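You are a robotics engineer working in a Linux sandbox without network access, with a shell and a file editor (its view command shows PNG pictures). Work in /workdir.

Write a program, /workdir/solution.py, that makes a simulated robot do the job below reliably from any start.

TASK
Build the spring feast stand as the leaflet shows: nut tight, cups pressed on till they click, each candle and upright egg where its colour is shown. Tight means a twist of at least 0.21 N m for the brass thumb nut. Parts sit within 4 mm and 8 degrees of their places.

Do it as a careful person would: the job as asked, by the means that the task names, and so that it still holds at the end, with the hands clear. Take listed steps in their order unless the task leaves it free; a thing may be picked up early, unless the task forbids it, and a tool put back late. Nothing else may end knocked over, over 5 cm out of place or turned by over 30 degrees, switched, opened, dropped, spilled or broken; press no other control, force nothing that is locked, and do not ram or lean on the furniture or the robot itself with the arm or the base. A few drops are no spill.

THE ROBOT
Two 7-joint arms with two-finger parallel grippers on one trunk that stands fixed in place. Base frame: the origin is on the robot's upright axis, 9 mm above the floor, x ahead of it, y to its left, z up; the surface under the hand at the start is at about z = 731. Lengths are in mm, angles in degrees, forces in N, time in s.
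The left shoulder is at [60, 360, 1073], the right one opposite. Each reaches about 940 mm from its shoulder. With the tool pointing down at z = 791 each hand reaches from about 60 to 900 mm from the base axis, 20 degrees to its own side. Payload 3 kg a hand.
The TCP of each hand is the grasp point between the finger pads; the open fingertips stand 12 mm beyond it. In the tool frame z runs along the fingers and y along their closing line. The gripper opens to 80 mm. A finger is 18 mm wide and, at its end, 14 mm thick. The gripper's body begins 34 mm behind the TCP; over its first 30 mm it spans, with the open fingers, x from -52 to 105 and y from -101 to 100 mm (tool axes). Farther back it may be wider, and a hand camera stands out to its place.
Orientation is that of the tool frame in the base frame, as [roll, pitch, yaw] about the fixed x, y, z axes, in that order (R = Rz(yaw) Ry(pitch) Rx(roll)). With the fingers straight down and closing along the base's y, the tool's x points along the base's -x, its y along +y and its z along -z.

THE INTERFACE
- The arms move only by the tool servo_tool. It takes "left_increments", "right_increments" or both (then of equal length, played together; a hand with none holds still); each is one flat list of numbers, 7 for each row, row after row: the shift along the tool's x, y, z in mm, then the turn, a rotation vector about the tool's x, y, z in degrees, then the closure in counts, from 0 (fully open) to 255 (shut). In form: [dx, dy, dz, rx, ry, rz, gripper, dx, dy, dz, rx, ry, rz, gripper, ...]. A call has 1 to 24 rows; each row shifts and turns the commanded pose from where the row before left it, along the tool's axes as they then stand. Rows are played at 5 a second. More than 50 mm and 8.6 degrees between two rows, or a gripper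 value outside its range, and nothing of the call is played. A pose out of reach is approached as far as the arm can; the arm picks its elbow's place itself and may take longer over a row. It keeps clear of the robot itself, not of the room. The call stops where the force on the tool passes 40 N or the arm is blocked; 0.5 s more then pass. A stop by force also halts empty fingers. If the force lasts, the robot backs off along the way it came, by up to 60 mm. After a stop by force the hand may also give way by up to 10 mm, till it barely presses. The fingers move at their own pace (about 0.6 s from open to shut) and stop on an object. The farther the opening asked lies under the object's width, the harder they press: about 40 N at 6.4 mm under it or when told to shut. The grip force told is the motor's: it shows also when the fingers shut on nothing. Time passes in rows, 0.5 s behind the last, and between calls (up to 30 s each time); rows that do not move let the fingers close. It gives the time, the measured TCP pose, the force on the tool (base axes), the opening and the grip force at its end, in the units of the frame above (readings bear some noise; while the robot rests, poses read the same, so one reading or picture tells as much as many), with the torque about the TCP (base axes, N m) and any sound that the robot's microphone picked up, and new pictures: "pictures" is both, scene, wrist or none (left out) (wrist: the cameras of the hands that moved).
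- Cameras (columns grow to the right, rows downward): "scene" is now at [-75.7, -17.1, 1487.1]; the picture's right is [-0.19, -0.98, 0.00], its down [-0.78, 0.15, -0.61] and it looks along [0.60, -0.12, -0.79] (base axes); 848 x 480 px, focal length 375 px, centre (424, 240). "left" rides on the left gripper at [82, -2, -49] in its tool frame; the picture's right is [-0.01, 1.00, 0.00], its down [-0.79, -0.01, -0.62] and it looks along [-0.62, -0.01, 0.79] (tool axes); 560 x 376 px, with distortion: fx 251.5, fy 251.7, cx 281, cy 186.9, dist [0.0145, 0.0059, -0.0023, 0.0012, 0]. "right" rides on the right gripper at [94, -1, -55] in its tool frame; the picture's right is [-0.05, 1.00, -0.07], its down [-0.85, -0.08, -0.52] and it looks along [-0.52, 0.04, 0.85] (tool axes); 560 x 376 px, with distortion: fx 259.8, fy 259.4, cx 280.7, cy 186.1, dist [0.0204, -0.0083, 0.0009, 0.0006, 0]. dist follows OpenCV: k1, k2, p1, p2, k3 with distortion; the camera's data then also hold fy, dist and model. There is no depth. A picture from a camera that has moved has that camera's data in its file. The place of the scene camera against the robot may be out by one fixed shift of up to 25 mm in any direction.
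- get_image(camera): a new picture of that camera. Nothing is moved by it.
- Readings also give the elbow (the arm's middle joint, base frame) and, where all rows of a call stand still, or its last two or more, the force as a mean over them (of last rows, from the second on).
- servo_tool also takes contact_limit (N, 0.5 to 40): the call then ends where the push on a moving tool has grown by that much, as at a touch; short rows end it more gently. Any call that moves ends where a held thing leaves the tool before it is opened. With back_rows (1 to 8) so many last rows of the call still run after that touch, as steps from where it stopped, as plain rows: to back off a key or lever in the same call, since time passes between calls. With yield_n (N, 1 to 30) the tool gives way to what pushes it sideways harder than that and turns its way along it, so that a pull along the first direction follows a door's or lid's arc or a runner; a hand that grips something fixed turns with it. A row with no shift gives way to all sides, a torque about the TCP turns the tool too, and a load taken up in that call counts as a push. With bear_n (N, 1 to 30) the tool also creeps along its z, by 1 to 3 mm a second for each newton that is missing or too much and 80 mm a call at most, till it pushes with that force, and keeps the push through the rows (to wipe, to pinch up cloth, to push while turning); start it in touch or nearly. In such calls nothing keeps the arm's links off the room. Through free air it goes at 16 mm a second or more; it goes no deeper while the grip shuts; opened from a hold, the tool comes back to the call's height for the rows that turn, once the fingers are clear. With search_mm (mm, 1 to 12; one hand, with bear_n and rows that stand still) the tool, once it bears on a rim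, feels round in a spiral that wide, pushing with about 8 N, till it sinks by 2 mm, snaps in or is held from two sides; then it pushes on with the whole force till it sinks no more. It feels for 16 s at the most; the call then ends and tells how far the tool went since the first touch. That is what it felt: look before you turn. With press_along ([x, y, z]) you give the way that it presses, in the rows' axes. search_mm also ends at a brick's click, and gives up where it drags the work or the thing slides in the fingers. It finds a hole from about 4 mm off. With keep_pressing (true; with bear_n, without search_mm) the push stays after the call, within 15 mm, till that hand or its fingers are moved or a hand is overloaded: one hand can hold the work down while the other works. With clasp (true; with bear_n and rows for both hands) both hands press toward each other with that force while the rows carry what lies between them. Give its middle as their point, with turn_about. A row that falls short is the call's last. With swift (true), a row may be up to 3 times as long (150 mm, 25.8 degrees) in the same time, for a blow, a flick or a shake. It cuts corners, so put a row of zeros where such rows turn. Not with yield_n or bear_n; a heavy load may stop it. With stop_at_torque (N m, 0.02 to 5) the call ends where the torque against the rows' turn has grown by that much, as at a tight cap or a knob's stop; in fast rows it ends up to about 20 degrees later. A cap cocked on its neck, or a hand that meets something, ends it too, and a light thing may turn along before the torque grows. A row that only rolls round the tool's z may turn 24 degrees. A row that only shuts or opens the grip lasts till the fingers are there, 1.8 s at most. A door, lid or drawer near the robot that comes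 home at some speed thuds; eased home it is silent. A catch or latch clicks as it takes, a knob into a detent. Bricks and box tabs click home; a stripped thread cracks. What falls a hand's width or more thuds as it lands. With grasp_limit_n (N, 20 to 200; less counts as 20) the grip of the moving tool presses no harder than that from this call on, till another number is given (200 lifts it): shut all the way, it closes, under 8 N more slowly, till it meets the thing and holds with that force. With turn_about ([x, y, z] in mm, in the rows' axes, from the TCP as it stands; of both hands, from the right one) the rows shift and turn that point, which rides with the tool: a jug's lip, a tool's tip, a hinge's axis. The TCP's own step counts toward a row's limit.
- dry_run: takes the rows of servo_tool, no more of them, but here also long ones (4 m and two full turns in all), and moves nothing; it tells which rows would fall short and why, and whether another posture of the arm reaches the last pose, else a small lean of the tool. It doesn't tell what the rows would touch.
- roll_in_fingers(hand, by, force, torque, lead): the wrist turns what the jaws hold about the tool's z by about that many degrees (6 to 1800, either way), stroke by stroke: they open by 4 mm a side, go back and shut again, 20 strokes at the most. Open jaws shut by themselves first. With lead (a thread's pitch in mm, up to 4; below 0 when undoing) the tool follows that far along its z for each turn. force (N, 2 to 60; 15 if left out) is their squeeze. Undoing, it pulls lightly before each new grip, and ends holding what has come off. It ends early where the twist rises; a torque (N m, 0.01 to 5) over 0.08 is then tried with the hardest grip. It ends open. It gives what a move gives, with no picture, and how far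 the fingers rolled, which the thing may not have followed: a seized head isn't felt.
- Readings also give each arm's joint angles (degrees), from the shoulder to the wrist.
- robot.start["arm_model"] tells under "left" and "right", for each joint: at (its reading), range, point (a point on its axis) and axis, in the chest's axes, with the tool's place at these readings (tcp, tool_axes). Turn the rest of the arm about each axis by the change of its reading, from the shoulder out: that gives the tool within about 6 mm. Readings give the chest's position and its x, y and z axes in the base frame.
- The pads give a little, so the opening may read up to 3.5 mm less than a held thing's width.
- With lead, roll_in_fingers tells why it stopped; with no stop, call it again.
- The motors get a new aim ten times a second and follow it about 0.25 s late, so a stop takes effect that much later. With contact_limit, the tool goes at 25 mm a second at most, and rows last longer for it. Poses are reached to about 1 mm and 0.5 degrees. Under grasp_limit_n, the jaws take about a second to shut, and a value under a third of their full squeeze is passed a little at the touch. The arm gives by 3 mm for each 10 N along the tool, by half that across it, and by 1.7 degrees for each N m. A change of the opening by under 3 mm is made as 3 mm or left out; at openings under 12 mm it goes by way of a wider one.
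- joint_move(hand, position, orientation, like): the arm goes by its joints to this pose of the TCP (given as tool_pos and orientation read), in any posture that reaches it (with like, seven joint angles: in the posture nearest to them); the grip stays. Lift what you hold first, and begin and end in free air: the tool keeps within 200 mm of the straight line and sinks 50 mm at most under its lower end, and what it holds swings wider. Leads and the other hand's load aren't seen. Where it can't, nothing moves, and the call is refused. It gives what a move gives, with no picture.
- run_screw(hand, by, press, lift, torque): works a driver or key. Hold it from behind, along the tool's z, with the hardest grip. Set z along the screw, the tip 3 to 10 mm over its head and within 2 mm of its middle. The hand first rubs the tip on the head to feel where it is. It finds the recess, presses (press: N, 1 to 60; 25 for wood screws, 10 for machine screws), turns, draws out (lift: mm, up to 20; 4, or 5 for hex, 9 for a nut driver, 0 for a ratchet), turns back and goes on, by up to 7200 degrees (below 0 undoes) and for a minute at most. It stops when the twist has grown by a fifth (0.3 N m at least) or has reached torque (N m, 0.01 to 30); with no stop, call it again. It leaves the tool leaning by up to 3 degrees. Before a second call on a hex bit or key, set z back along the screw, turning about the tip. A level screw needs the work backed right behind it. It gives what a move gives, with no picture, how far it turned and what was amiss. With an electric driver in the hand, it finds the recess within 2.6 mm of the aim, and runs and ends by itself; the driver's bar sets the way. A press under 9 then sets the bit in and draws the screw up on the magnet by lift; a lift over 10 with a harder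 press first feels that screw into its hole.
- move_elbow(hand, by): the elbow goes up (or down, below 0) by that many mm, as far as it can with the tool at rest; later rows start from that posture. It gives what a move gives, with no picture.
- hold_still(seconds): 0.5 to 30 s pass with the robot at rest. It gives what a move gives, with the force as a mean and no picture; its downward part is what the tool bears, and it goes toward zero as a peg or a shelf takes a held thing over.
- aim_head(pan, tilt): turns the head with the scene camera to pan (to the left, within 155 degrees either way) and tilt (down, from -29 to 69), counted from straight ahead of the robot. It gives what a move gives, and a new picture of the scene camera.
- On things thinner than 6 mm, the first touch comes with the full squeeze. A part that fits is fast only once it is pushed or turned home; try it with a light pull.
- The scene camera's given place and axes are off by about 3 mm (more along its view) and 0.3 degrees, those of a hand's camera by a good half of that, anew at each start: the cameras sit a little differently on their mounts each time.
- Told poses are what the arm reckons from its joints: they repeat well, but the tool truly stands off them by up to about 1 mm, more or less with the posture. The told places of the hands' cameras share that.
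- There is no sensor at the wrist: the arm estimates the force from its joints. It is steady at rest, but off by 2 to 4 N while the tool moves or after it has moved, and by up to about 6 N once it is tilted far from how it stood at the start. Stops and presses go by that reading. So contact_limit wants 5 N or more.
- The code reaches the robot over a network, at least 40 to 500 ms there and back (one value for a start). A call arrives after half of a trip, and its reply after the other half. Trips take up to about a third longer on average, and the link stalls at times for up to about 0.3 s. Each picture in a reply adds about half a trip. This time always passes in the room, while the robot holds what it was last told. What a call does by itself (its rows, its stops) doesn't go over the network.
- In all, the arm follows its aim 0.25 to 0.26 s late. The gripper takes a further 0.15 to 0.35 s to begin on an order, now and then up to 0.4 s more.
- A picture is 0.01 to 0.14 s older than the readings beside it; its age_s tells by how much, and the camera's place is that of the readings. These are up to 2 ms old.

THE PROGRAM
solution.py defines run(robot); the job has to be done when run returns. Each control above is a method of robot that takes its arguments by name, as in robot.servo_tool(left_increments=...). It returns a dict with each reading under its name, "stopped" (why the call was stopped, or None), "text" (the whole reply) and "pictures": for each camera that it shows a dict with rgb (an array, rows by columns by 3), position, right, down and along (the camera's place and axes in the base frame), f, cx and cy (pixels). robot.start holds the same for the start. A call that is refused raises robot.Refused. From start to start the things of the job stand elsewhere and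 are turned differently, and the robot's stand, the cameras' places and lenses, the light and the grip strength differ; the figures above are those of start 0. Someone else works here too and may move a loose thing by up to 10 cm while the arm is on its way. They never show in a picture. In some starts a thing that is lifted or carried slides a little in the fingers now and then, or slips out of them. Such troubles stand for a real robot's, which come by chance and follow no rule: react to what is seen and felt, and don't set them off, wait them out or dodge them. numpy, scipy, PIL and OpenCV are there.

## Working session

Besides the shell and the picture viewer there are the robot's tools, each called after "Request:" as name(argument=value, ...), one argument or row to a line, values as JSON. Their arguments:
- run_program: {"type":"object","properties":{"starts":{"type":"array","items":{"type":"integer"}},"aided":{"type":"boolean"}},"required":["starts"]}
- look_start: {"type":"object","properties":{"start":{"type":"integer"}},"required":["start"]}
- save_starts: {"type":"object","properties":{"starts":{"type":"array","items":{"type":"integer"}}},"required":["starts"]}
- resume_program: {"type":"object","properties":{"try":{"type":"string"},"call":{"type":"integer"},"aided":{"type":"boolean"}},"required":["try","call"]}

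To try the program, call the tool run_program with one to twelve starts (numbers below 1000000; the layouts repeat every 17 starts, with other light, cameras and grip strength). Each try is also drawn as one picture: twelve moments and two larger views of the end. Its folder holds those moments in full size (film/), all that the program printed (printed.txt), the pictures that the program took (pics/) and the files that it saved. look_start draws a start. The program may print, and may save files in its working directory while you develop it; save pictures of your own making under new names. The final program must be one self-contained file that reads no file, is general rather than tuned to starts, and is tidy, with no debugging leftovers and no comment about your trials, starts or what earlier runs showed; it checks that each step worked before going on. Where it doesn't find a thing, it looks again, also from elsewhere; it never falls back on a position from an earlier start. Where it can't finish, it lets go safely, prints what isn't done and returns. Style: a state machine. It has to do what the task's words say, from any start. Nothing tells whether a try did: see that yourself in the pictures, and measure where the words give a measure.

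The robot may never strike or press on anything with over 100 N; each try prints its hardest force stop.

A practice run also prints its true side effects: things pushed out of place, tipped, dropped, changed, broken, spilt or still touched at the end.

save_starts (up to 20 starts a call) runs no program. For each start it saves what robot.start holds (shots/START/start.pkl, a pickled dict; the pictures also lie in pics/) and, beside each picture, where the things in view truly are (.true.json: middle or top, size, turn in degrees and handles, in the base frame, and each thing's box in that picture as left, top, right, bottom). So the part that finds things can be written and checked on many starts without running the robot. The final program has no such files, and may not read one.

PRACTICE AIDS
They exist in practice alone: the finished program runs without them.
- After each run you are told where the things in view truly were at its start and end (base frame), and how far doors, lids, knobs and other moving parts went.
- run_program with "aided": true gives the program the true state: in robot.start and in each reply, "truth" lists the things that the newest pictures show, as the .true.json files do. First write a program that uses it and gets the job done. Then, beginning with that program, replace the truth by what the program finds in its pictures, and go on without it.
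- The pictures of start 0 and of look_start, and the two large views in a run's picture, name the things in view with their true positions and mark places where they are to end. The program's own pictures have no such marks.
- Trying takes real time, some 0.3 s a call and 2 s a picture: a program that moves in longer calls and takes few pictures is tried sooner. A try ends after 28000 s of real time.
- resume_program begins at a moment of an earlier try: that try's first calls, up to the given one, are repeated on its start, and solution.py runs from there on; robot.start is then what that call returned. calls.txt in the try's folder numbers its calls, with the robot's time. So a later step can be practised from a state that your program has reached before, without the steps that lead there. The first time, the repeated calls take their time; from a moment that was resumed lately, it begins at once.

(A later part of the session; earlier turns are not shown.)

View /workdir/v/a.png

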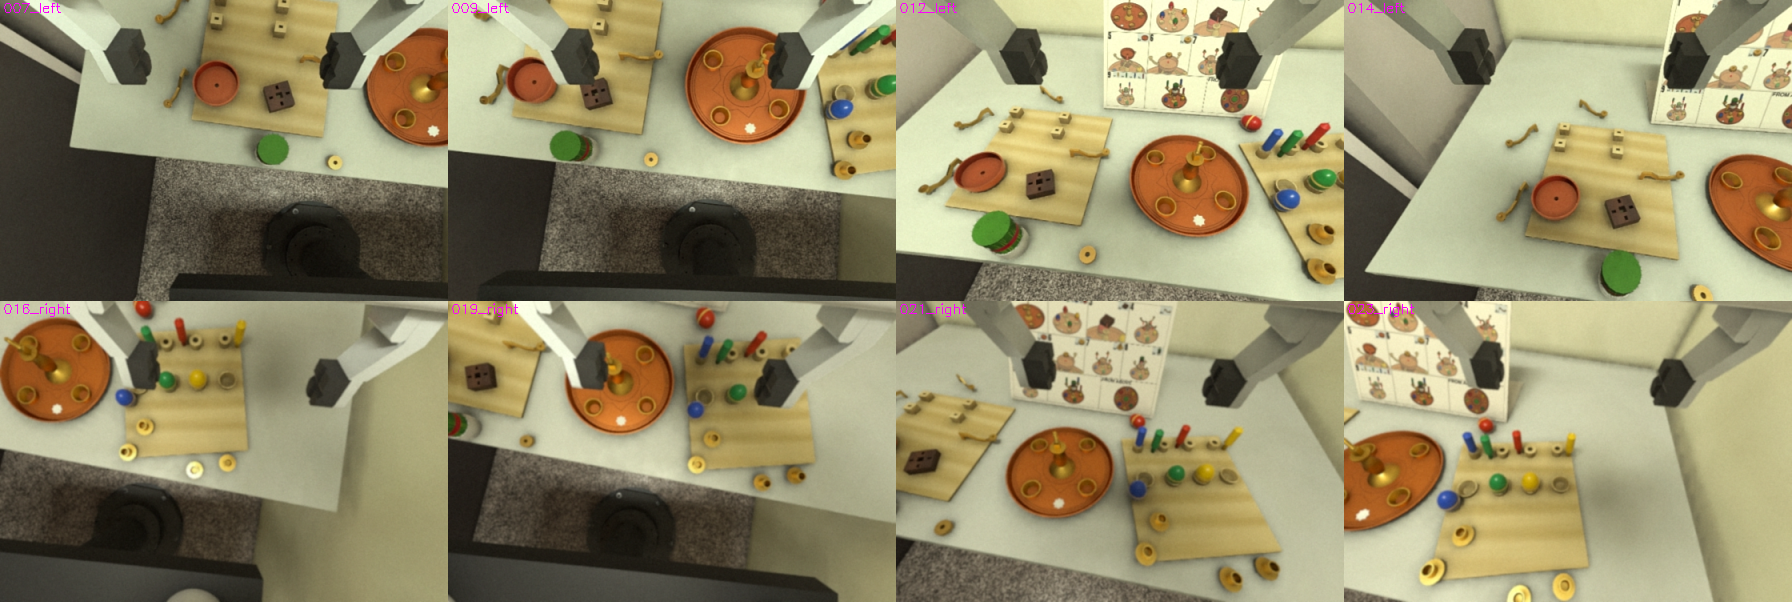

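```bash
cd /workdir && ls . src dev runs && cat src/a_geometry.py src/b_shapes.py
```

```text
.:
dev
pics
runs
shots
solution.py
src
start0
v

dev:
ba.py
base.py
dims.txt
e1.py
e2.py
e3.py
e4.py
e5.py
e6.py
e7.py
e7b.py
e8.py
lib.py
mont.py
mosaic.py
mount0.pkl
t1.py
t2.py
t3.py
t4.py

runs:
002_start1
003_start0
004_start0
004_start1
004_start2
004_start3
004_start4
004_start5
004_start6
004_start7
004_start8
005_start0
006_start0
007_start0
008_start0
009_start0
010_start0
011_start0
012_start0
013_start0
014_start1
014_start11
014_start13
014_start16

src:
a_geometry.py
b_shapes.py
c_vision.py
d_robot.py
"""Builds the spring feast stand that the leaflet shows.

Every part has a geometric model, which is fitted to pictures from the hand cameras.
Grasps and paths are planned against the fitted scene, and a state machine takes the
leaflet's steps in order, checking each by sight and touch. Units: mm, degrees, N.
"""
import itertools
import math
from dataclasses import dataclass, field
from functools import cached_property, lru_cache

import cv2
import numpy as np
from scipy.optimize import least_squares
from scipy.spatial import ConvexHull, cKDTree
from scipy.spatial.transform import Rotation

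# ---------------------------------------------------------------- geometry

X, Y, Z = np.eye(3)
ORIGIN = np.zeros(3)
norm = np.linalg.norm


def vec(*values):
    return np.array(values, float)


def unit(v):
    return v / np.maximum(norm(v, axis=-1, keepdims=True), 1e-12)


def turn(axis, degrees=1.0):
    """The rotation matrix of the rotation vector axis * degrees."""
    return cv2.Rodrigues(np.radians(np.asarray(axis, float) * degrees))[0]


def turn_vector(R):
    return Rotation.from_matrix(R).as_rotvec(degrees=True)


def angle(a, b):
    return math.degrees(math.acos(np.clip(unit(a) @ unit(b), -1, 1)))


def swing(a, b):
    """The shortest rotation vector that takes direction a to direction b."""
    return unit(np.cross(a, b) + 1e-9 * X) * angle(a, b)


def heading(v):
    return math.degrees(math.atan2(v[1], v[0]))


def wrap(degrees, period=360):
    return (degrees + period / 2) % period - period / 2


def flat(v):
    return v * vec(1, 1, 0)


def ramp(x, zero, one):
    return np.clip((x - zero) / (one - zero), 0, 1)


class Pose:
    """A rigid transform. Calling it maps points; @ chains two of them."""

    def __init__(self, p=ORIGIN, R=np.eye(3)):
        self.p, self.R = np.array(p, float), np.array(R, float)

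    def __call__(self, points):
        return np.asarray(points, float) @ self.R.T + self.p

    def __matmul__(self, other):
        return Pose(self(other.p), self.R @ other.R)

    @property
    def inverse(self):
        return Pose(-self.p @ self.R, self.R.T)

    @property
    def tilt(self):
        return angle(self.R[:, 2], Z)

    @property
    def yaw(self):
        return heading(self.R[:, 0])

    def local(self, points):
        return (points - self.p) @ self.R

    def shifted(self, by):
        return Pose(self.p + by, self.R)

    def turned(self, R, about):
        return Pose(about + R @ (self.p - about), R @ self.R)


def level(p, yaw=0.0):
    return Pose(p, turn(Z, yaw))


DOWN = np.diag([-1.0, 1.0, -1.0])


# ---------------------------------------------------------------- shapes


class Solid:
    """A convex body of one colour."""

    def __init__(self, vertices, colour):
        self.vertices, self.colour = np.asarray(vertices, float), colour
        self.centre = (self.vertices.min(0) + self.vertices.max(0)) / 2
        self.radius = norm(self.vertices - self.centre, axis=1).max()

    @cached_property
    def hull(self):
        return ConvexHull(self.vertices)

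    @cached_property
    def planes(self):
        return np.unique(self.hull.equations.round(4), axis=0)

    def entry(self, eye, rays, margin=0.0):
        """How far along each ray from the eye the body begins (inf where it is missed)."""
        depth = np.full(len(rays), np.inf)
        way = self.centre - eye
        near = way @ way - np.maximum(rays @ way, 0) ** 2 < (self.radius + margin) ** 2
        if near.any():
            slope = rays[near] @ self.planes[:, :3].T + 1e-12
            t = (margin - self.planes[:, 3] - self.planes[:, :3] @ eye) / slope
            first, last = np.where(slope < 0, t, 0).max(1), np.where(slope > 0, t, np.inf).min(1)
            depth[near] = np.where(first < last, first, np.inf)
        return depth

    def surface(self, spacing):
        """Points all over the body's faces."""
        points = []
        for face in self.vertices[self.hull.simplices]:
            sides = norm(np.roll(face, 1, 0) - np.roll(face, -1, 0), axis=1)
            a, b, c = np.roll(face, -sides.argmin(), 0)
            u, v = (np.linspace(0, 1, math.ceil(s / spacing) + 1) for s in (sides.max(), sides.min()))
            points.append((a + u[:, None, None] * (b + v[:, None] * (c - b) - a)).reshape(-1, 3))
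        return thin(np.vstack(points), spacing / 2)


def thin(points, cell):
    return points[np.unique(np.round(points / cell), axis=0, return_index=True)[1]]


@dataclass
class Mark:
    """A closed edge drawn on a surface; it has the colour on its left, seen against facing."""
    points: np.ndarray
    facing: np.ndarray
    colour: str


def circle(radius, z, n=32, at=ORIGIN):
    a = np.arange(n) * 2 * np.pi / n
    radius *= 1 + (np.pi / n) ** 2 / 4
    return np.column_stack([radius * np.cos(a), radius * np.sin(a), np.full(n, float(z))]) + at


def rectangle(x0, x1, y0, y1, z):
    return vec([x0, y0, z], [x1, y0, z], [x1, y1, z], [x0, y1, z])


def lathe(profile, colour, n=32, at=ORIGIN):
    return Solid(np.vstack([circle(r, z, n, at) for r, z in profile]), colour)


def wall(profile, colour, n, at=ORIGIN):
    """A ring with this cross-section, as n convex segments."""
    rings = np.array([circle(r, z, n, at) for r, z in profile])
    return [Solid(np.vstack([rings[:, i - 1], rings[:, i]]), colour) for i in range(n)]


def block(x0, x1, y0, y1, z0, z1, colour):
    return Solid(np.vstack([rectangle(x0, x1, y0, y1, z) for z in (z0, z1)]), colour)


def prism(outline, thickness, colour):
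    return Solid([(x, side * thickness / 2, z) for x, z in outline for side in (-1, 1)], colour)


def patch(points, colour, facing=Z):
    points = points if facing[2] > 0 else points[::-1]
    return Mark(points, np.tile(facing, (len(points), 1)), colour)


def band(lower, upper, colour):
    rings = circle(*lower), circle(*upper)[::-1]
    return [Mark(ring, unit(flat(ring)), colour) for ring in rings]


class Shape:
    """A thing's model: outline solids as it is seen, bulk solids as it takes up room."""

    def __init__(self, outline, marks=(), bulk=None, spacing=3.0):
        self.outline, self.marks, self.bulk, self.spacing = outline, marks, bulk or outline, spacing
        self.vertices = np.vstack([s.vertices for s in self.bulk])
        self.centre = (self.vertices.min(0) + self.vertices.max(0)) / 2
        self.radius = norm(self.vertices - self.centre, axis=1).max()

    def scaled(self, scale):
        outline, bulk = ([Solid(s.vertices * scale, s.colour) for s in solids]
                         for solids in (self.outline, self.bulk))
        marks = [Mark(m.points * scale, m.facing, m.colour) for m in self.marks]
        return Shape(outline, marks, bulk, self.spacing)

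    @cached_property
    def cloud(self):
        return np.vstack([s.surface(self.spacing) for s in self.bulk])


# Nominal sizes; the whole set shares one scale, which is measured on the stand.
TRAY_RADIUS, TRAY_RIM, TRAY_FLOOR = 124.1, 14.4, 4.0
RING_CIRCLE, RING_TOP, EGG_SEAT = 84.7, 16.4, 4.0
STAR_CIRCLE = 90.0
FLANGE_TOP, ROD_TOP, ROD_RADIUS = 82.4, 129.6, 3.8
HUB_HALF, HUB_HEIGHT, SOCKET_CIRCLE = 25.5, 20.0, 17.1
ARM_THICKNESS, ARM_TOP, TENON_LENGTH, ARM_REACH, DISC_TOP, PEG_TOP = 5.0, 9.0, 18.0, 76.2, 12.4, 18.3
DISH_HEIGHT, DISH_FLOOR, DISH_RADIUS = 27.7, 14.8, 46.2
NUT_HEIGHT, NUT_BOSS, NUT_RADIUS = 13.4, 3.6, 14.0
CUP_HEIGHT, CUP_RADIUS = 29.9, 9.8
POT_HEIGHT, POT_RADIUS = 86.8, 26.2
CANDLE_HEIGHT, CANDLE_RADIUS = 84.0, 9.8
EGG_HEIGHT, EGG_RADIUS, EGG_WAIST = 51.5, 19.2, 23.0
QUARTERS = [turn(Z, 90 * k) for k in range(4)]
RING_PLACES = [turn(Z, 45 + 90 * k) @ (RING_CIRCLE * X) for k in range(4)]
COLOURS = ("red", "green", "blue", "yellow")


def stand_shape():
    """The stand's x axis points from the white star through the post."""
    post = [lathe([(12.5, 73), (16.7, 78.3), (16.7, FLANGE_TOP)], "brass"),
            block(-5.9, 5.9, -5.9, 5.9, FLANGE_TOP, 99, "brass"),
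            lathe([(ROD_RADIUS, 99), (ROD_RADIUS, ROD_TOP)], "brass", 16)]
    stem = [lathe([(31, TRAY_FLOOR), (10, 19)], "brass", 16), lathe([(10, 19), (16, 43), (9, 73)], "brass", 16)]
    tray = [lathe([(121, 0), (TRAY_RADIUS, TRAY_RIM - 1), (TRAY_RADIUS, TRAY_RIM)], "copper", 96)]
    bulk = [lathe([(121, 0), (121, TRAY_FLOOR)], "copper")] + post + stem
    bulk += wall([(117, TRAY_FLOOR), (121, 0), (TRAY_RADIUS, TRAY_RIM), (121, TRAY_RIM)], "copper", 32)
    marks = []
    for at in RING_PLACES:
        bulk += wall([(11, TRAY_FLOOR), (14, TRAY_FLOOR), (20.2, RING_TOP), (17.7, RING_TOP)], "brass", 10, at)
        marks += [patch(circle(20.2, RING_TOP, 32, at), "light"), patch(circle(17.7, RING_TOP, 32, at), "dark")]
    return Shape(tray + post, marks, bulk, 5.0)


def egg_shape(colour):
    profile = [(6.8, 0), (8.9, 1.5), (12.4, 4), (15.5, 8), (17.8, 13), (18.8, 18), (EGG_RADIUS, EGG_WAIST),
               (18.8, 28), (17.6, 33), (15.5, 38), (13, 43), (9.5, 47), (5.8, 49.8), (2, EGG_HEIGHT)]
    marks = [] if colour == "yellow" else band((19.3, 24.6), (18.8, 30.2), "light")
    return Shape([lathe(profile, colour, 24)], marks)


def hub_shape():
    holes = [rectangle(-6.4, 6.4, -6.4, 6.4, 0)]
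    holes += [rectangle(SOCKET_CIRCLE - 4.2, SOCKET_CIRCLE + 4.2, -2.9, 2.9, 0) @ R.T for R in QUARTERS]
    marks = [patch(hole + HUB_HEIGHT * Z, "dark") for hole in holes] + [patch(hole, "dark", -Z) for hole in holes]
    return Shape([block(-HUB_HALF, HUB_HALF, -HUB_HALF, HUB_HALF, 0, HUB_HEIGHT, "walnut")], marks)


def arm_shape():
    """The origin is where the tenon leaves the hub; x runs out to the peg."""
    upper = [(-4.05, ARM_TOP), (15.8, ARM_TOP), (35.2, -3.55), (54.9, -3.55), (69.3, 5.1), (80.3, 5.1)]
    lower = [(-4.05, 0), (15.6, 0), (35.2, -12.5), (55, -12.5), (69.8, -3.5), (80.3, -3.5)]
    bar = [prism(upper[i:i + 2] + lower[i:i + 2], ARM_THICKNESS, "brass") for i in range(5)]
    tenon = [(side * x, z) for x, z in ((4.05, 0), (4.05, 2.5 - TENON_LENGTH), (2.75, -TENON_LENGTH)) for side in (-1, 1)]
    at = ARM_REACH * X
    head = [lathe([(4, 3.7), (8.7, 9.1), (8.7, DISC_TOP)], "brass", 24, at),
            lathe([(3.1, DISC_TOP), (3.1, PEG_TOP - 2), (1.8, PEG_TOP)], "brass", 12, at)]
    return Shape(bar + [prism(tenon, ARM_THICKNESS, "brass")] + head)


def dish_shape():
    boss = lathe([(11, 0), (11, 12)], "copper", 16)
    bulk = [boss, lathe([(43, 11), (43, DISH_FLOOR - 0.5)], "copper")]
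    bulk += wall([(40.5, DISH_FLOOR), (43, 11), (DISH_RADIUS, DISH_HEIGHT), (43.2, DISH_HEIGHT)], "copper", 20)
    marks = [patch(circle(4.1, DISH_FLOOR, 16), "dark"), patch(circle(43.2, DISH_HEIGHT, 48), "dark")]
    return Shape([boss, lathe([(43, 11), (DISH_RADIUS, DISH_HEIGHT)], "copper", 48)], marks, bulk)


def nut_shape():
    marks = [patch(circle(4.25, NUT_HEIGHT, 16), "dark"), patch(circle(4.25, 0, 16), "dark", -Z)]
    return Shape([lathe([(NUT_RADIUS, NUT_BOSS), (NUT_RADIUS, NUT_HEIGHT)], "brass"),
                  lathe([(8, 0), (8, NUT_BOSS)], "brass", 16)], marks)


def cup_shape():
    return Shape([lathe([(CUP_RADIUS, 0), (CUP_RADIUS, CUP_HEIGHT)], "brass"),
                  lathe([(CUP_RADIUS, 7.5), (18.55, 10), (18.55, 11.4)], "brass")],
                 [patch(circle(7.5, CUP_HEIGHT), "dark")])


def pot_shape():
    return Shape([lathe([(24.7, 0), (27, 18), (27.5, 37.5)], "white"),
                  lathe([(POT_RADIUS, 37.5), (POT_RADIUS, 53.5)], "green"),
                  lathe([(POT_RADIUS, 53.5), (POT_RADIUS, 66.5)], "red"),
                  lathe([(POT_RADIUS, 66.5), (POT_RADIUS, POT_HEIGHT)], "green")],
                 band((POT_RADIUS, 53.5), (POT_RADIUS, 66.5), "red"))


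def candle_shape(colour):
    return Shape([lathe([(4.7, 0), (5.9, 1.5), (5.9, 21.9)], colour, 24),
                  lathe([(5.9, 21.9), (CANDLE_RADIUS, 25.9), (CANDLE_RADIUS, 76.5), (1.5, CANDLE_HEIGHT)], colour, 24)])


BUILDERS = {"stand": stand_shape, "egg": egg_shape, "hub": hub_shape, "arm": arm_shape, "dish": dish_shape,
            "nut": nut_shape, "cup": cup_shape, "pot": pot_shape, "candle": candle_shape}


@lru_cache(maxsize=None)
def shape_of(kind, colour=None, scale=1.0):
    return (BUILDERS[kind](colour) if colour else BUILDERS[kind]()).scaled(scale)


@lru_cache(maxsize=None)
def fingers_shape(opening):
    """Both fingers in the tool's frame."""
    solids = []
    for side in (-1, 1):
        for section, half in (([(0, 12), (14, 12), (14, -6.5), (0, -6.5)], 9),
                              ([(8, -6.5), (14, -6.5), (26, -27), (26, -36), (8, -36)], 10.5)):
            solids.append(Solid([(x, side * (opening / 2 + y), z) for y, z in section for x in (-half, half)], "finger"))
    return Shape(solids)
```

```bash
cd /workdir && cat src/c_vision.py src/d_robot.py && cat dev/lib.py dev/e8.py
```

```text
# ---------------------------------------------------------------- vision

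# Soft limits of each colour: hue and saturation, each as (out, in, in, out).
PALETTE = {
    "brass": ((22, 29, 50, 58), (0.54, 0.66, 2, 3)),
    "yellow": ((30, 36, 54, 62), (0.62, 0.76, 2, 3)),
    "red": ((-30, -18, 6, 11), (0.45, 0.6, 2, 3)),
    "green": ((68, 85, 160, 180), (0.3, 0.45, 2, 3)),
    "blue": ((190, 205, 245, 265), (0.3, 0.45, 2, 3)),
    "copper": ((3, 8, 23, 28), (0.42, 0.54, 2, 3)),
    "walnut": ((-25, -8, 22, 30), (0.15, 0.28, 0.62, 0.75)),
    "wood": ((20, 26, 45, 54), (0.2, 0.3, 0.54, 0.66)),
    "white": ((-99, -98, 398, 399), (-2, -1, 0.15, 0.3)),
}
TINTS = {"brass": (170, 120, 45), "yellow": (170, 130, 15), "red": (150, 30, 25), "green": (35, 120, 45),
         "blue": (30, 60, 150), "copper": (170, 80, 50)}
GAMMA, SHADE = 1.6, 0.7


def sample(image, uv):
    """The image's values at these pixel positions, of any shape."""
    shape = uv.shape[:-1]
    uv = np.nan_to_num(uv.reshape(-1, 2)).clip(-9, 9999).astype(np.float32)
    count = len(uv)
    grid = np.pad(uv, ((0, 256 - count % 256), (0, 0))).reshape(-1, 256, 2)
    values = cv2.remap(image, grid, None, cv2.INTER_LINEAR, borderMode=cv2.BORDER_REPLICATE)
    return values.reshape((-1,) + image.shape[2:])[:count].reshape(shape + image.shape[2:])


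def camera_pose(picture):
    u, _, vt = np.linalg.svd(np.column_stack([picture["right"], picture["down"], picture["along"]]))
    return Pose(picture["position"], u @ vt)


class View:
    """A picture with its camera. in_front holds (shape, pose) of what rode with the hand."""

    def __init__(self, picture, pose, gain=np.ones(3), in_front=()):
        self.raw, self.pose, self.in_front = np.asarray(picture["rgb"]), pose, list(in_front)
        self.focal = vec(picture["f"], picture.get("fy", picture["f"]))
        self.middle = vec(picture["cx"], picture["cy"]) - 0.5
        self.distortion = np.asarray(picture.get("dist", np.zeros(5)), float)
        self.size = vec(*self.raw.shape[1::-1])
        self.balance(gain)

    def balance(self, gain):
        self.gain, self.maps = np.float32(gain), {}

    @property
    def rgb(self):
        return cv2.GaussianBlur(self.raw * self.gain, (0, 0), 0.7)

    def likeness(self, colour):
        """For each pixel, from 0 to 1, how well it matches the colour."""
        if colour not in self.maps:
            hue, saturation, value = cv2.split(cv2.cvtColor(self.rgb, cv2.COLOR_RGB2HSV))
            hue = np.where(hue > 300, hue - 360, hue)
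            match = ramp(value, 10, 22)
            for channel, (a, b, c, d) in zip((hue, saturation), PALETTE[colour]):
                match = match * ramp(channel, a, b) * ramp(channel, d, c)
            self.maps[colour] = (match * 255).astype(np.uint8)
        return self.maps[colour] / np.float32(255)

    def project(self, points):
        q = self.pose.local(points)
        depth = np.maximum(q[..., 2], 1.0)
        x, y = q[..., 0] / depth, q[..., 1] / depth
        k1, k2, p1, p2, k3 = self.distortion
        r2 = np.minimum(x * x + y * y, 3.0)
        radial = 1 + r2 * (k1 + r2 * (k2 + r2 * k3))
        skew = 2 * (p1 * y.clip(-2, 2) + p2 * x.clip(-2, 2))
        return np.stack([x * (radial + skew) + p2 * r2, y * (radial + skew) + p1 * r2], -1) * self.focal + self.middle

    def rays(self, uv):
        uv = np.asarray(uv, float)
        plain = cv2.undistortPoints(((uv - self.middle) / self.focal).reshape(-1, 1, 2), np.eye(3), self.distortion)
        rays = unit(np.column_stack([plain[:, 0], np.ones(len(plain))])) @ self.pose.R.T
        return rays.reshape(uv.shape[:-1] + (3,))

    def on_level(self, uv, z):
        rays = self.rays(uv)
        return self.pose.p + rays * ((z - self.pose.p[2]) / np.minimum(rays[..., 2], -0.01))[..., None]

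    def inside(self, uv, border=4):
        return np.all((uv > border) & (uv < self.size - 1 - border), axis=-1)

    def zoom(self, point):
        """Pixels to a millimetre at this point."""
        return self.focal[0] / max(norm(point - self.pose.p), 1.0)

    def sees(self, points, others=(), margin=1.0):
        """Which points are in the picture with none of the other things before them."""
        seen = self.inside(self.project(points))
        way = points - self.pose.p
        for _, depth in self.entries(unit(way), [*others, *self.in_front], margin):
            seen &= depth > norm(way, axis=1) - 2 * margin
        return seen

    def entries(self, rays, things, margin):
        """Each solid of these things near the rays, with where the rays enter it."""
        for shape, pose in things:
            eye, local = pose.local(self.pose.p), rays @ pose.R
            way = shape.centre - eye
            if len(rays) and way @ way - max((local @ way).max(), 0) ** 2 < (shape.radius + margin) ** 2:
                for solid in shape.bulk:
                    yield solid, solid.entry(eye, local, margin)

    def silhouette(self, shape, pose):
        mask = np.zeros(self.raw.shape[:2], np.uint8)
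        for solid in shape.outline:
            points = pose(solid.vertices)
            points = points[self.pose.local(points)[:, 2] > 10]
            if len(points) > 2:
                corners = (self.project(points).clip(-4000, 4000) * 8).astype(np.int32)
                cv2.fillConvexPoly(mask, cv2.convexHull(corners), 1, shift=3)
        return mask

    def blobs(self, colour, skip=None, least=10):
        """Patches of the colour, each as an array of its pixels."""
        mask = self.likeness(colour) > 0.5
        if skip is not None:
            mask &= skip == 0
        count, labels, stats, _ = cv2.connectedComponentsWithStats(mask.astype(np.uint8))
        return [np.argwhere(labels[y:y + h, x:x + w] == i)[:, ::-1] + (x, y)
                for i, (x, y, w, h, area) in enumerate(stats) if i and area >= least]


def along_loop(view, loop, spacing):
    """Evenly spread picture points on a closed line: segment index, point and right-hand normal."""
    uv = view.project(loop)
    steps = np.roll(uv, -1, 0) - uv
    lengths = np.minimum(norm(steps, axis=1), 2000) + 1e-9
    ends = np.cumsum(lengths)
    at = np.arange(spacing / 2, ends[-1], spacing)
    index = np.searchsorted(ends, at)
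    share = 1 - (ends[index] - at) / lengths[index]
    points = loop[index] + share[:, None] * (np.roll(loop, -1, 0) - loop)[index]
    return index, points, unit(steps[index])[:, ::-1] * (-1, 1)


def expected_edges(view, shape, pose, others):
    """The visible edge points of a posed shape, their outward picture normals and inner colours."""
    spacing = np.clip(view.zoom(pose(shape.centre)) * shape.radius / 25, 1.5, 4.0)
    found = []
    for number, solid in enumerate(shape.outline):
        vertices = pose(solid.vertices)
        hull = cv2.convexHull(view.project(vertices).astype(np.float32), clockwise=True, returnPoints=False)
        found.append((*along_loop(view, vertices[hull[:, 0]], spacing)[1:], solid.colour, number))
    for mark in shape.marks:
        index, points, normals = along_loop(view, pose(mark.points), spacing)
        front = np.sum(mark.facing[index] @ pose.R.T * unit(view.pose.p - points), axis=1) > 0.25
        found.append((points[front], normals[front], mark.colour, -1))
    points, normals = (np.vstack([f[k] for f in found]) for k in (0, 1))
    colours, owner = (np.repeat([f[k] for f in found], [len(f[0]) for f in found]) for k in (2, 3))
    uv = view.project(points)
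    keep = view.inside(uv)
    points, normals, colours, owner, uv = (a[keep] for a in (points, normals, colours, owner, uv))
    if not len(points):
        return points, normals, colours
    on_outline = owner >= 0
    rays, distance = view.rays(uv + 1.5 * normals * on_outline[:, None]), norm(points - view.pose.p, axis=1)
    keep = np.ones(len(points), bool)
    for number, solid in enumerate(shape.outline):
        depth = solid.entry(pose.local(view.pose.p), rays @ pose.R)
        keep &= ~(on_outline & (owner != number) & np.isfinite(depth) & (colours == solid.colour))
    for things, margin in (([(shape, pose)], -0.3), ([*others, *view.in_front], 1.2)):
        for solid, depth in view.entries(rays, things, margin):
            keep &= (depth > distance - 1.5) & ~(on_outline & np.isfinite(depth) & (colours == solid.colour))
    return points[keep], normals[keep], colours[keep]


def find_edges(view, rgb, uv, normals, colours, reach):
    """Along each normal: how far off the likeliest real edge lies (pixels), and how clear it is."""
    offsets = np.arange(-math.ceil(reach) - 2, math.ceil(reach) + 2.1, 0.5)
    lines = uv[:, None] + offsets[:, None] * normals[:, None]
    profile = sample(rgb, lines)
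    profile = (profile / (profile.mean((1, 2))[:, None, None] + 15)) ** GAMMA / GAMMA
    change = profile[:, 5:-3] - profile[:, 3:-5]
    fitting = np.zeros(change.shape[:2])
    for colour in set(colours):
        rows = colours == colour
        if colour in ("dark", "light"):
            fitting[rows] = 0.7 * (change[rows].sum(2) * (1 if colour == "dark" else -1) > 0)
        else:
            like = sample(view.likeness(colour), lines[rows])
            inner, outer = like[:, 1:-7], like[:, 8:]
            fitting[rows] = (0.15 + 0.85 * inner) * (1 - (0.3 if colour == "white" else 0.85) * outer)
        if colour in TINTS:  # mere shading of the thing's own colour counts for less
            tint = unit(vec(*TINTS[colour]) ** GAMMA)
            change[rows] -= SHADE * (change[rows] @ tint)[..., None] * tint
    strength = norm(change, axis=2)
    peak = (strength[:, 1:-1] >= strength[:, :-2]) & (strength[:, 1:-1] > strength[:, 2:])
    clarity = (fitting * strength / (strength + 0.05) * ramp(strength, 0.015, 0.04))[:, 1:-1] * peak
    offsets = offsets[5:-5]
    best = np.argmax(clarity * np.exp(-(offsets / reach) ** 2), axis=1)
    rows = np.arange(len(uv))
    before, at, after = (strength[rows, best + k] for k in range(3))
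    fraction = np.clip((after - before) / np.maximum(4 * at - 2 * before - 2 * after, 1e-9), -0.5, 0.5)
    return offsets[best] + fraction / 2, np.minimum(clarity[rows, best] * 2.5, 1)


@dataclass
class Fit:
    pose: Pose
    support: float  # the share of expected edge points that were found in place
    count: int
    scale: float = 1.0


def fit_shape(shape, pose, views, others=(), slack=(10, 10, 10, 20, 20, 20), reaches=(8, 5, 3, 2),
              frame=None, stretch=1e-4):
    """Moves the shape until its edges lie on those in the views.

    slack is the expected error of the given pose along and about the axes of frame
    (by default the base's axes at the shape's middle), stretch that of its size.
    """
    frame = frame or Pose(pose(shape.centre))
    prior = np.diag(1 / vec(*slack[:3], *np.radians(slack[3:]), stretch, 0.1) ** 2)
    total, pivot, nominal = np.zeros(8), frame.p, shape
    images = [view.rgb for view in views]
    for reach in reaches:
        rows = []
        for view, rgb in zip(views, images):
            points, normals, colours = expected_edges(view, shape, pose, others)
            if len(points):
                uv = view.project(points)
                slope = np.column_stack([np.sum((view.project(points + 0.1 * axis) - uv) * normals, 1) / 0.1
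                                         for axis in frame.R.T])
                lever = (points - pivot) @ frame.R
                rows.append(np.column_stack([slope, np.cross(lever, slope), np.sum(lever * slope, 1), np.ones(len(uv)),
                                             *find_edges(view, rgb, uv, normals, colours, reach)]))
        if not rows:
            return Fit(pose, 0.0, 0)
        rows = np.vstack(rows)
        jacobian, offset, clarity = rows[:, :8], rows[:, 8], rows[:, 9]
        step = np.zeros(8)
        for width in (reach, reach / 2, reach / 3, reach / 4):
            weight = clarity / (1 + ((offset - jacobian @ step) / width) ** 2) ** 2
            step = np.linalg.solve(jacobian.T * weight @ jacobian + prior, jacobian.T * weight @ offset - prior @ total)
        total[:7] += step[:7]
        pose = pose.turned(turn(frame.R @ np.degrees(step[3:6])), pivot)
        pose = pose.shifted(frame.R @ step[:3] + step[6] * (pose.p - pivot))
        pivot = pivot + frame.R @ step[:3]
        if stretch > 1e-3:
            shape = nominal.scaled(1 + total[6])
    in_place = ramp(np.abs(offset - jacobian @ step), 1.4, 0.7) * ramp(clarity, 0.1, 0.5)
    return Fit(pose, float(in_place.mean()), len(rows), 1 + total[6])


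# ---------------------------------------------------------------- the robot

ROW_SHIFT, ROW_TURN, CALL_ROWS = 45.0, 8.0, 24
FULL_OPENING = 80.0


class Trouble(Exception):
    """A step did not go as planned."""


def between(a, b, shift, degrees):
    """Evenly spaced poses after a, up to b, in steps no longer than these."""
    rotation = turn_vector(a.R.T @ b.R)
    n = math.ceil(max(norm(b.p - a.p) / shift, norm(rotation) / degrees, 1e-6))
    return [Pose(a.p + (b.p - a.p) * k / n, a.R @ turn(rotation, k / n)) for k in range(1, n + 1)]


class Linkage:
    """An arm's joints, to foresee how it will stand along a path."""

    def __init__(self, model, chest):
        self.at, self.limits = vec(*model["at"]), vec(*model["range"])
        self.points, self.axes = chest(model["point"]), unit(vec(*model["axis"])) @ chest.R.T
        self.tool = chest @ Pose(model["tcp"], np.transpose(model["tool_axes"]))

    def forward(self, joints):
        """The tool's pose, and a point and an axis for each joint."""
        moved, points, axes = Pose(), [], []
        for point, axis, by in zip(self.points, self.axes, joints - self.at):
            points.append(moved(point))
            axes.append(moved.R @ axis)
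            moved = moved @ Pose().turned(turn(axis, by), point)
        return moved @ self.tool, np.array(points), np.array(axes)

    def solve(self, joints, goal):
        """The joints nearest to these that reach a nearby goal, or None."""
        for _ in range(12):
            tool, points, axes = self.forward(joints)
            error = np.r_[(goal.p - tool.p) / 300, cv2.Rodrigues(goal.R @ tool.R.T)[0][:, 0]]
            if norm(error) < 0.003:
                within = np.all((joints > self.limits[:, 0] + 6) & (joints < self.limits[:, 1] - 6))
                return joints if within else None
            jacobian = np.hstack([np.cross(axes, tool.p - points) / 300, axes]).T
            step = jacobian.T @ np.linalg.solve(jacobian @ jacobian.T + 0.002 * np.eye(6), error)
            joints = joints + np.degrees(step)
        return None


class Hand:
    """One arm with its gripper and camera. Both hands share the dict of latest readings."""

    def __init__(self, name, robot, readings):
        self.name, self.robot, self.readings = name, robot, readings
        self.side = 1 if name == "left" else -1
        chest = Pose(readings["chest position"], np.transpose(readings["chest axes"]))
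        self.linkage = Linkage(readings["arm_model"][name], chest)
        self.told_mount = self.mount = self.pose.inverse @ camera_pose(readings["pictures"][name])
        self.gain, self.opening, self.load, self.aim = np.ones(3), FULL_OPENING, None, self.pose

    def reading(self, name):
        return np.array(self.readings[f"{self.name}_{name}"], float)

    @property
    def pose(self):
        return Pose(self.reading("tool_pos"), Rotation.from_euler("xyz", self.reading("orientation"), True).as_matrix())

    @property
    def width(self):
        return float(self.reading("gripper_width"))

    def call(self, control, **arguments):
        reply = getattr(self.robot, control)(**arguments)
        self.readings.update(reply)
        self.aim = self.pose
        return reply

    def play(self, poses, **options):
        """Takes the tool through these poses, one row each. Gives the last reply."""
        closure, rows = 255 * (1 - self.opening / FULL_OPENING), []
        for a, b in zip([self.aim, *poses], poses):
            rows.append([*a.local(b.p), *turn_vector(a.R.T @ b.R), closure])
        for first in range(0, len(rows), CALL_ROWS):
            increments = [float(value) for row in rows[first:first + CALL_ROWS] for value in row]
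            reply = self.call("servo_tool", **{f"{self.name}_increments": increments}, **options)
            if reply["stopped"]:
                return reply
        scatter = poses[-1].p - self.pose.p
        if norm(scatter) < 2:  # the tool settles a little beside its aim, differently each time
            self.aim = Pose(poses[-1].p - 0.25 * scatter, self.pose.R)
        return reply

    def move(self, *path, pace=1.0, **options):
        """Goes in straight lines through the poses of the path."""
        legs = zip([self.aim, *path], path)
        return self.play([p for a, b in legs for p in between(a, b, ROW_SHIFT * pace, ROW_TURN * pace)], **options)

    def rest(self, rows=1, **options):
        return self.play([self.aim] * rows, **options)

    def grip(self, opening, **options):
        self.opening = float(np.clip(opening, 0, FULL_OPENING))
        return self.rest(**options)

    def view(self, picture):
        tool = camera_pose(picture) @ self.told_mount.inverse
        return View(picture, tool @ self.mount, self.gain, [(fingers_shape(round(self.width)), tool)])

    def picture(self):
        return self.robot.get_image(camera=self.name)["pictures"][self.name]

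    def look(self):
        return self.view(self.picture())

    def calibrate(self, pictures):
        """Finds the camera's true place on the hand from the edges of the open black pads."""
        edges = [([8.75, side * 49.5, z], side * Y) for side in (-1, 1) for z in range(-3, 9)]
        edges += [([8.75, side * y, 10], Z) for side in (-1, 1) for y in np.arange(41.5, 48, 0.5)]
        points, outward = (np.array(column, float) for column in zip(*edges))
        mean = {**pictures[0], "rgb": np.mean([p["rgb"] for p in pictures], axis=0, dtype=np.float32)}
        for reach in (24, 12, 6, 3, 2):
            view = View(mean, self.mount)
            uv = view.project(points)
            along = unit(view.project(points + np.cross(X, outward)) - uv)
            normals = along[:, ::-1] * (-1, 1)
            offsets = np.arange(-reach - 3, reach + 3.1, 0.5)
            profile = sample(view.rgb, uv[:, None] + offsets[:, None] * normals[:, None]).mean(2)
            profile = profile ** GAMMA if reach < 5 else -1 / (profile + 10)
            rise = np.maximum(profile[:, 2:] - profile[:, :-2], 0)
            rise = np.maximum(rise - 0.7 * rise.max(1, keepdims=True), 0) + 1e-9
            found = rise @ offsets[1:-1] / rise.sum(1)
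            slope = np.column_stack([np.sum((view.project(points - axis) - uv) * normals, 1) for axis in (X, Y, Z)])
            shift = least_squares(lambda d: slope @ d - found, np.zeros(3), loss="soft_l1", f_scale=0.2).x
            self.mount = self.mount.shifted(shift)


"""exec all of src/ into this namespace + offline helpers"""
import glob, json, pickle, sys, time, os
for _f in sorted(glob.glob('/workdir/src/*.py')): exec(compile(open(_f).read(),_f,'exec'))
np.set_printoptions(precision=2,suppress=True,linewidth=200)
def picture(f):
    d=json.load(open(f[:-4]+'.json')); d['rgb']=cv2.imread(f)[...,::-1].copy(); return d
def loadview(f,gain=np.ones(3)):
    d=picture(f); return View(d,camera_pose(d),gain)
def overlay(view,things,others=(),size=300,full=False):
    """crop around things with expected edges drawn (green found / red not); flipped upright"""
    uv=np.vstack([view.project(p(s.vertices)) for s,p in things]).clip(0,view.size)
    c=(uv.min(0)+uv.max(0))/2; h=max((uv.max(0)-uv.min(0)).max()*0.65,15)
    W=H=size
    if full: c=view.size/2; h=c[0]; H=int(size*view.size[1]/view.size[0])
    k=size/(2*h); M=np.array([[-k,0,W/2+k*c[0]],[0,-k,H/2+k*c[1]]])
    im=cv2.warpAffine(np.clip(view.raw*view.gain,0,255).astype(np.uint8)[...,::-1],M,(W,H),flags=cv2.INTER_CUBIC)
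    for s,p in things:
        P,n,col=expected_edges(view,s,p,[o for o in others if o[1] is not p])
        if not len(P): continue
        u=view.project(P); off,cl=find_edges(view,view.rgb,u,n,col,2)
        for q,o,c_ in zip(u@M[:,:2].T+M[:,2],off,cl):
            x,y=int(round(q[0])),int(round(q[1]))
            if 0<=x<W and 0<=y<H: im[y:y+1+(k>3),x:x+1+(k>3)]=(0,255,0) if abs(o)<1 and c_>0.3 else (255,0,255)
    return im
def sheet(ims,cols,f='v/a.png'):
    h=max(i.shape[0] for i in ims); w=max(i.shape[1] for i in ims)
    M=np.zeros((-(-len(ims)//cols)*h,cols*w,3),np.uint8)
    for k,i in enumerate(ims): M[k//cols*h:k//cols*h+i.shape[0],k%cols*w:k%cols*w+i.shape[1]]=i
    cv2.imwrite(f,M)
def label(im,t):
    cv2.putText(im,t,(3,12),0,0.42,(0,0,0),3); cv2.putText(im,t,(3,12),0,0.42,(255,255,255),1); return im
import pickle
def run(robot):
    R=dict(robot.start); H=[Hand(h,robot,R) for h in('left','right')]; out=[]; T={}
    for h in H: h.move(Pose([*h.pose.p[:2],1090],DOWN))
    for h in H: h.move(Pose([430,370*h.side,1090],DOWN))
    for h in H:
        own=angle(h.mount.R[:,2],Z)
        for x,y,pitch in ((430,370,5),(430,110,5),(400,110,38),(450,370,38)):
            h.move(Pose([x,y*h.side,1090],turn(Y,own-pitch)@DOWN))
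            r=robot.get_image(camera=h.name); out.append((h.name,r['pictures'][h.name]))
            tr=r['truth']; tr=tr['things'] if isinstance(tr,dict) and 'things' in tr else tr
            for t in tr: T[(t['name'],round(t['centre'][0]/8),round(t['centre'][1]/8))]=t
    pickle.dump((robot.start,out,list(T.values())),open('survey.pkl','wb'))
```

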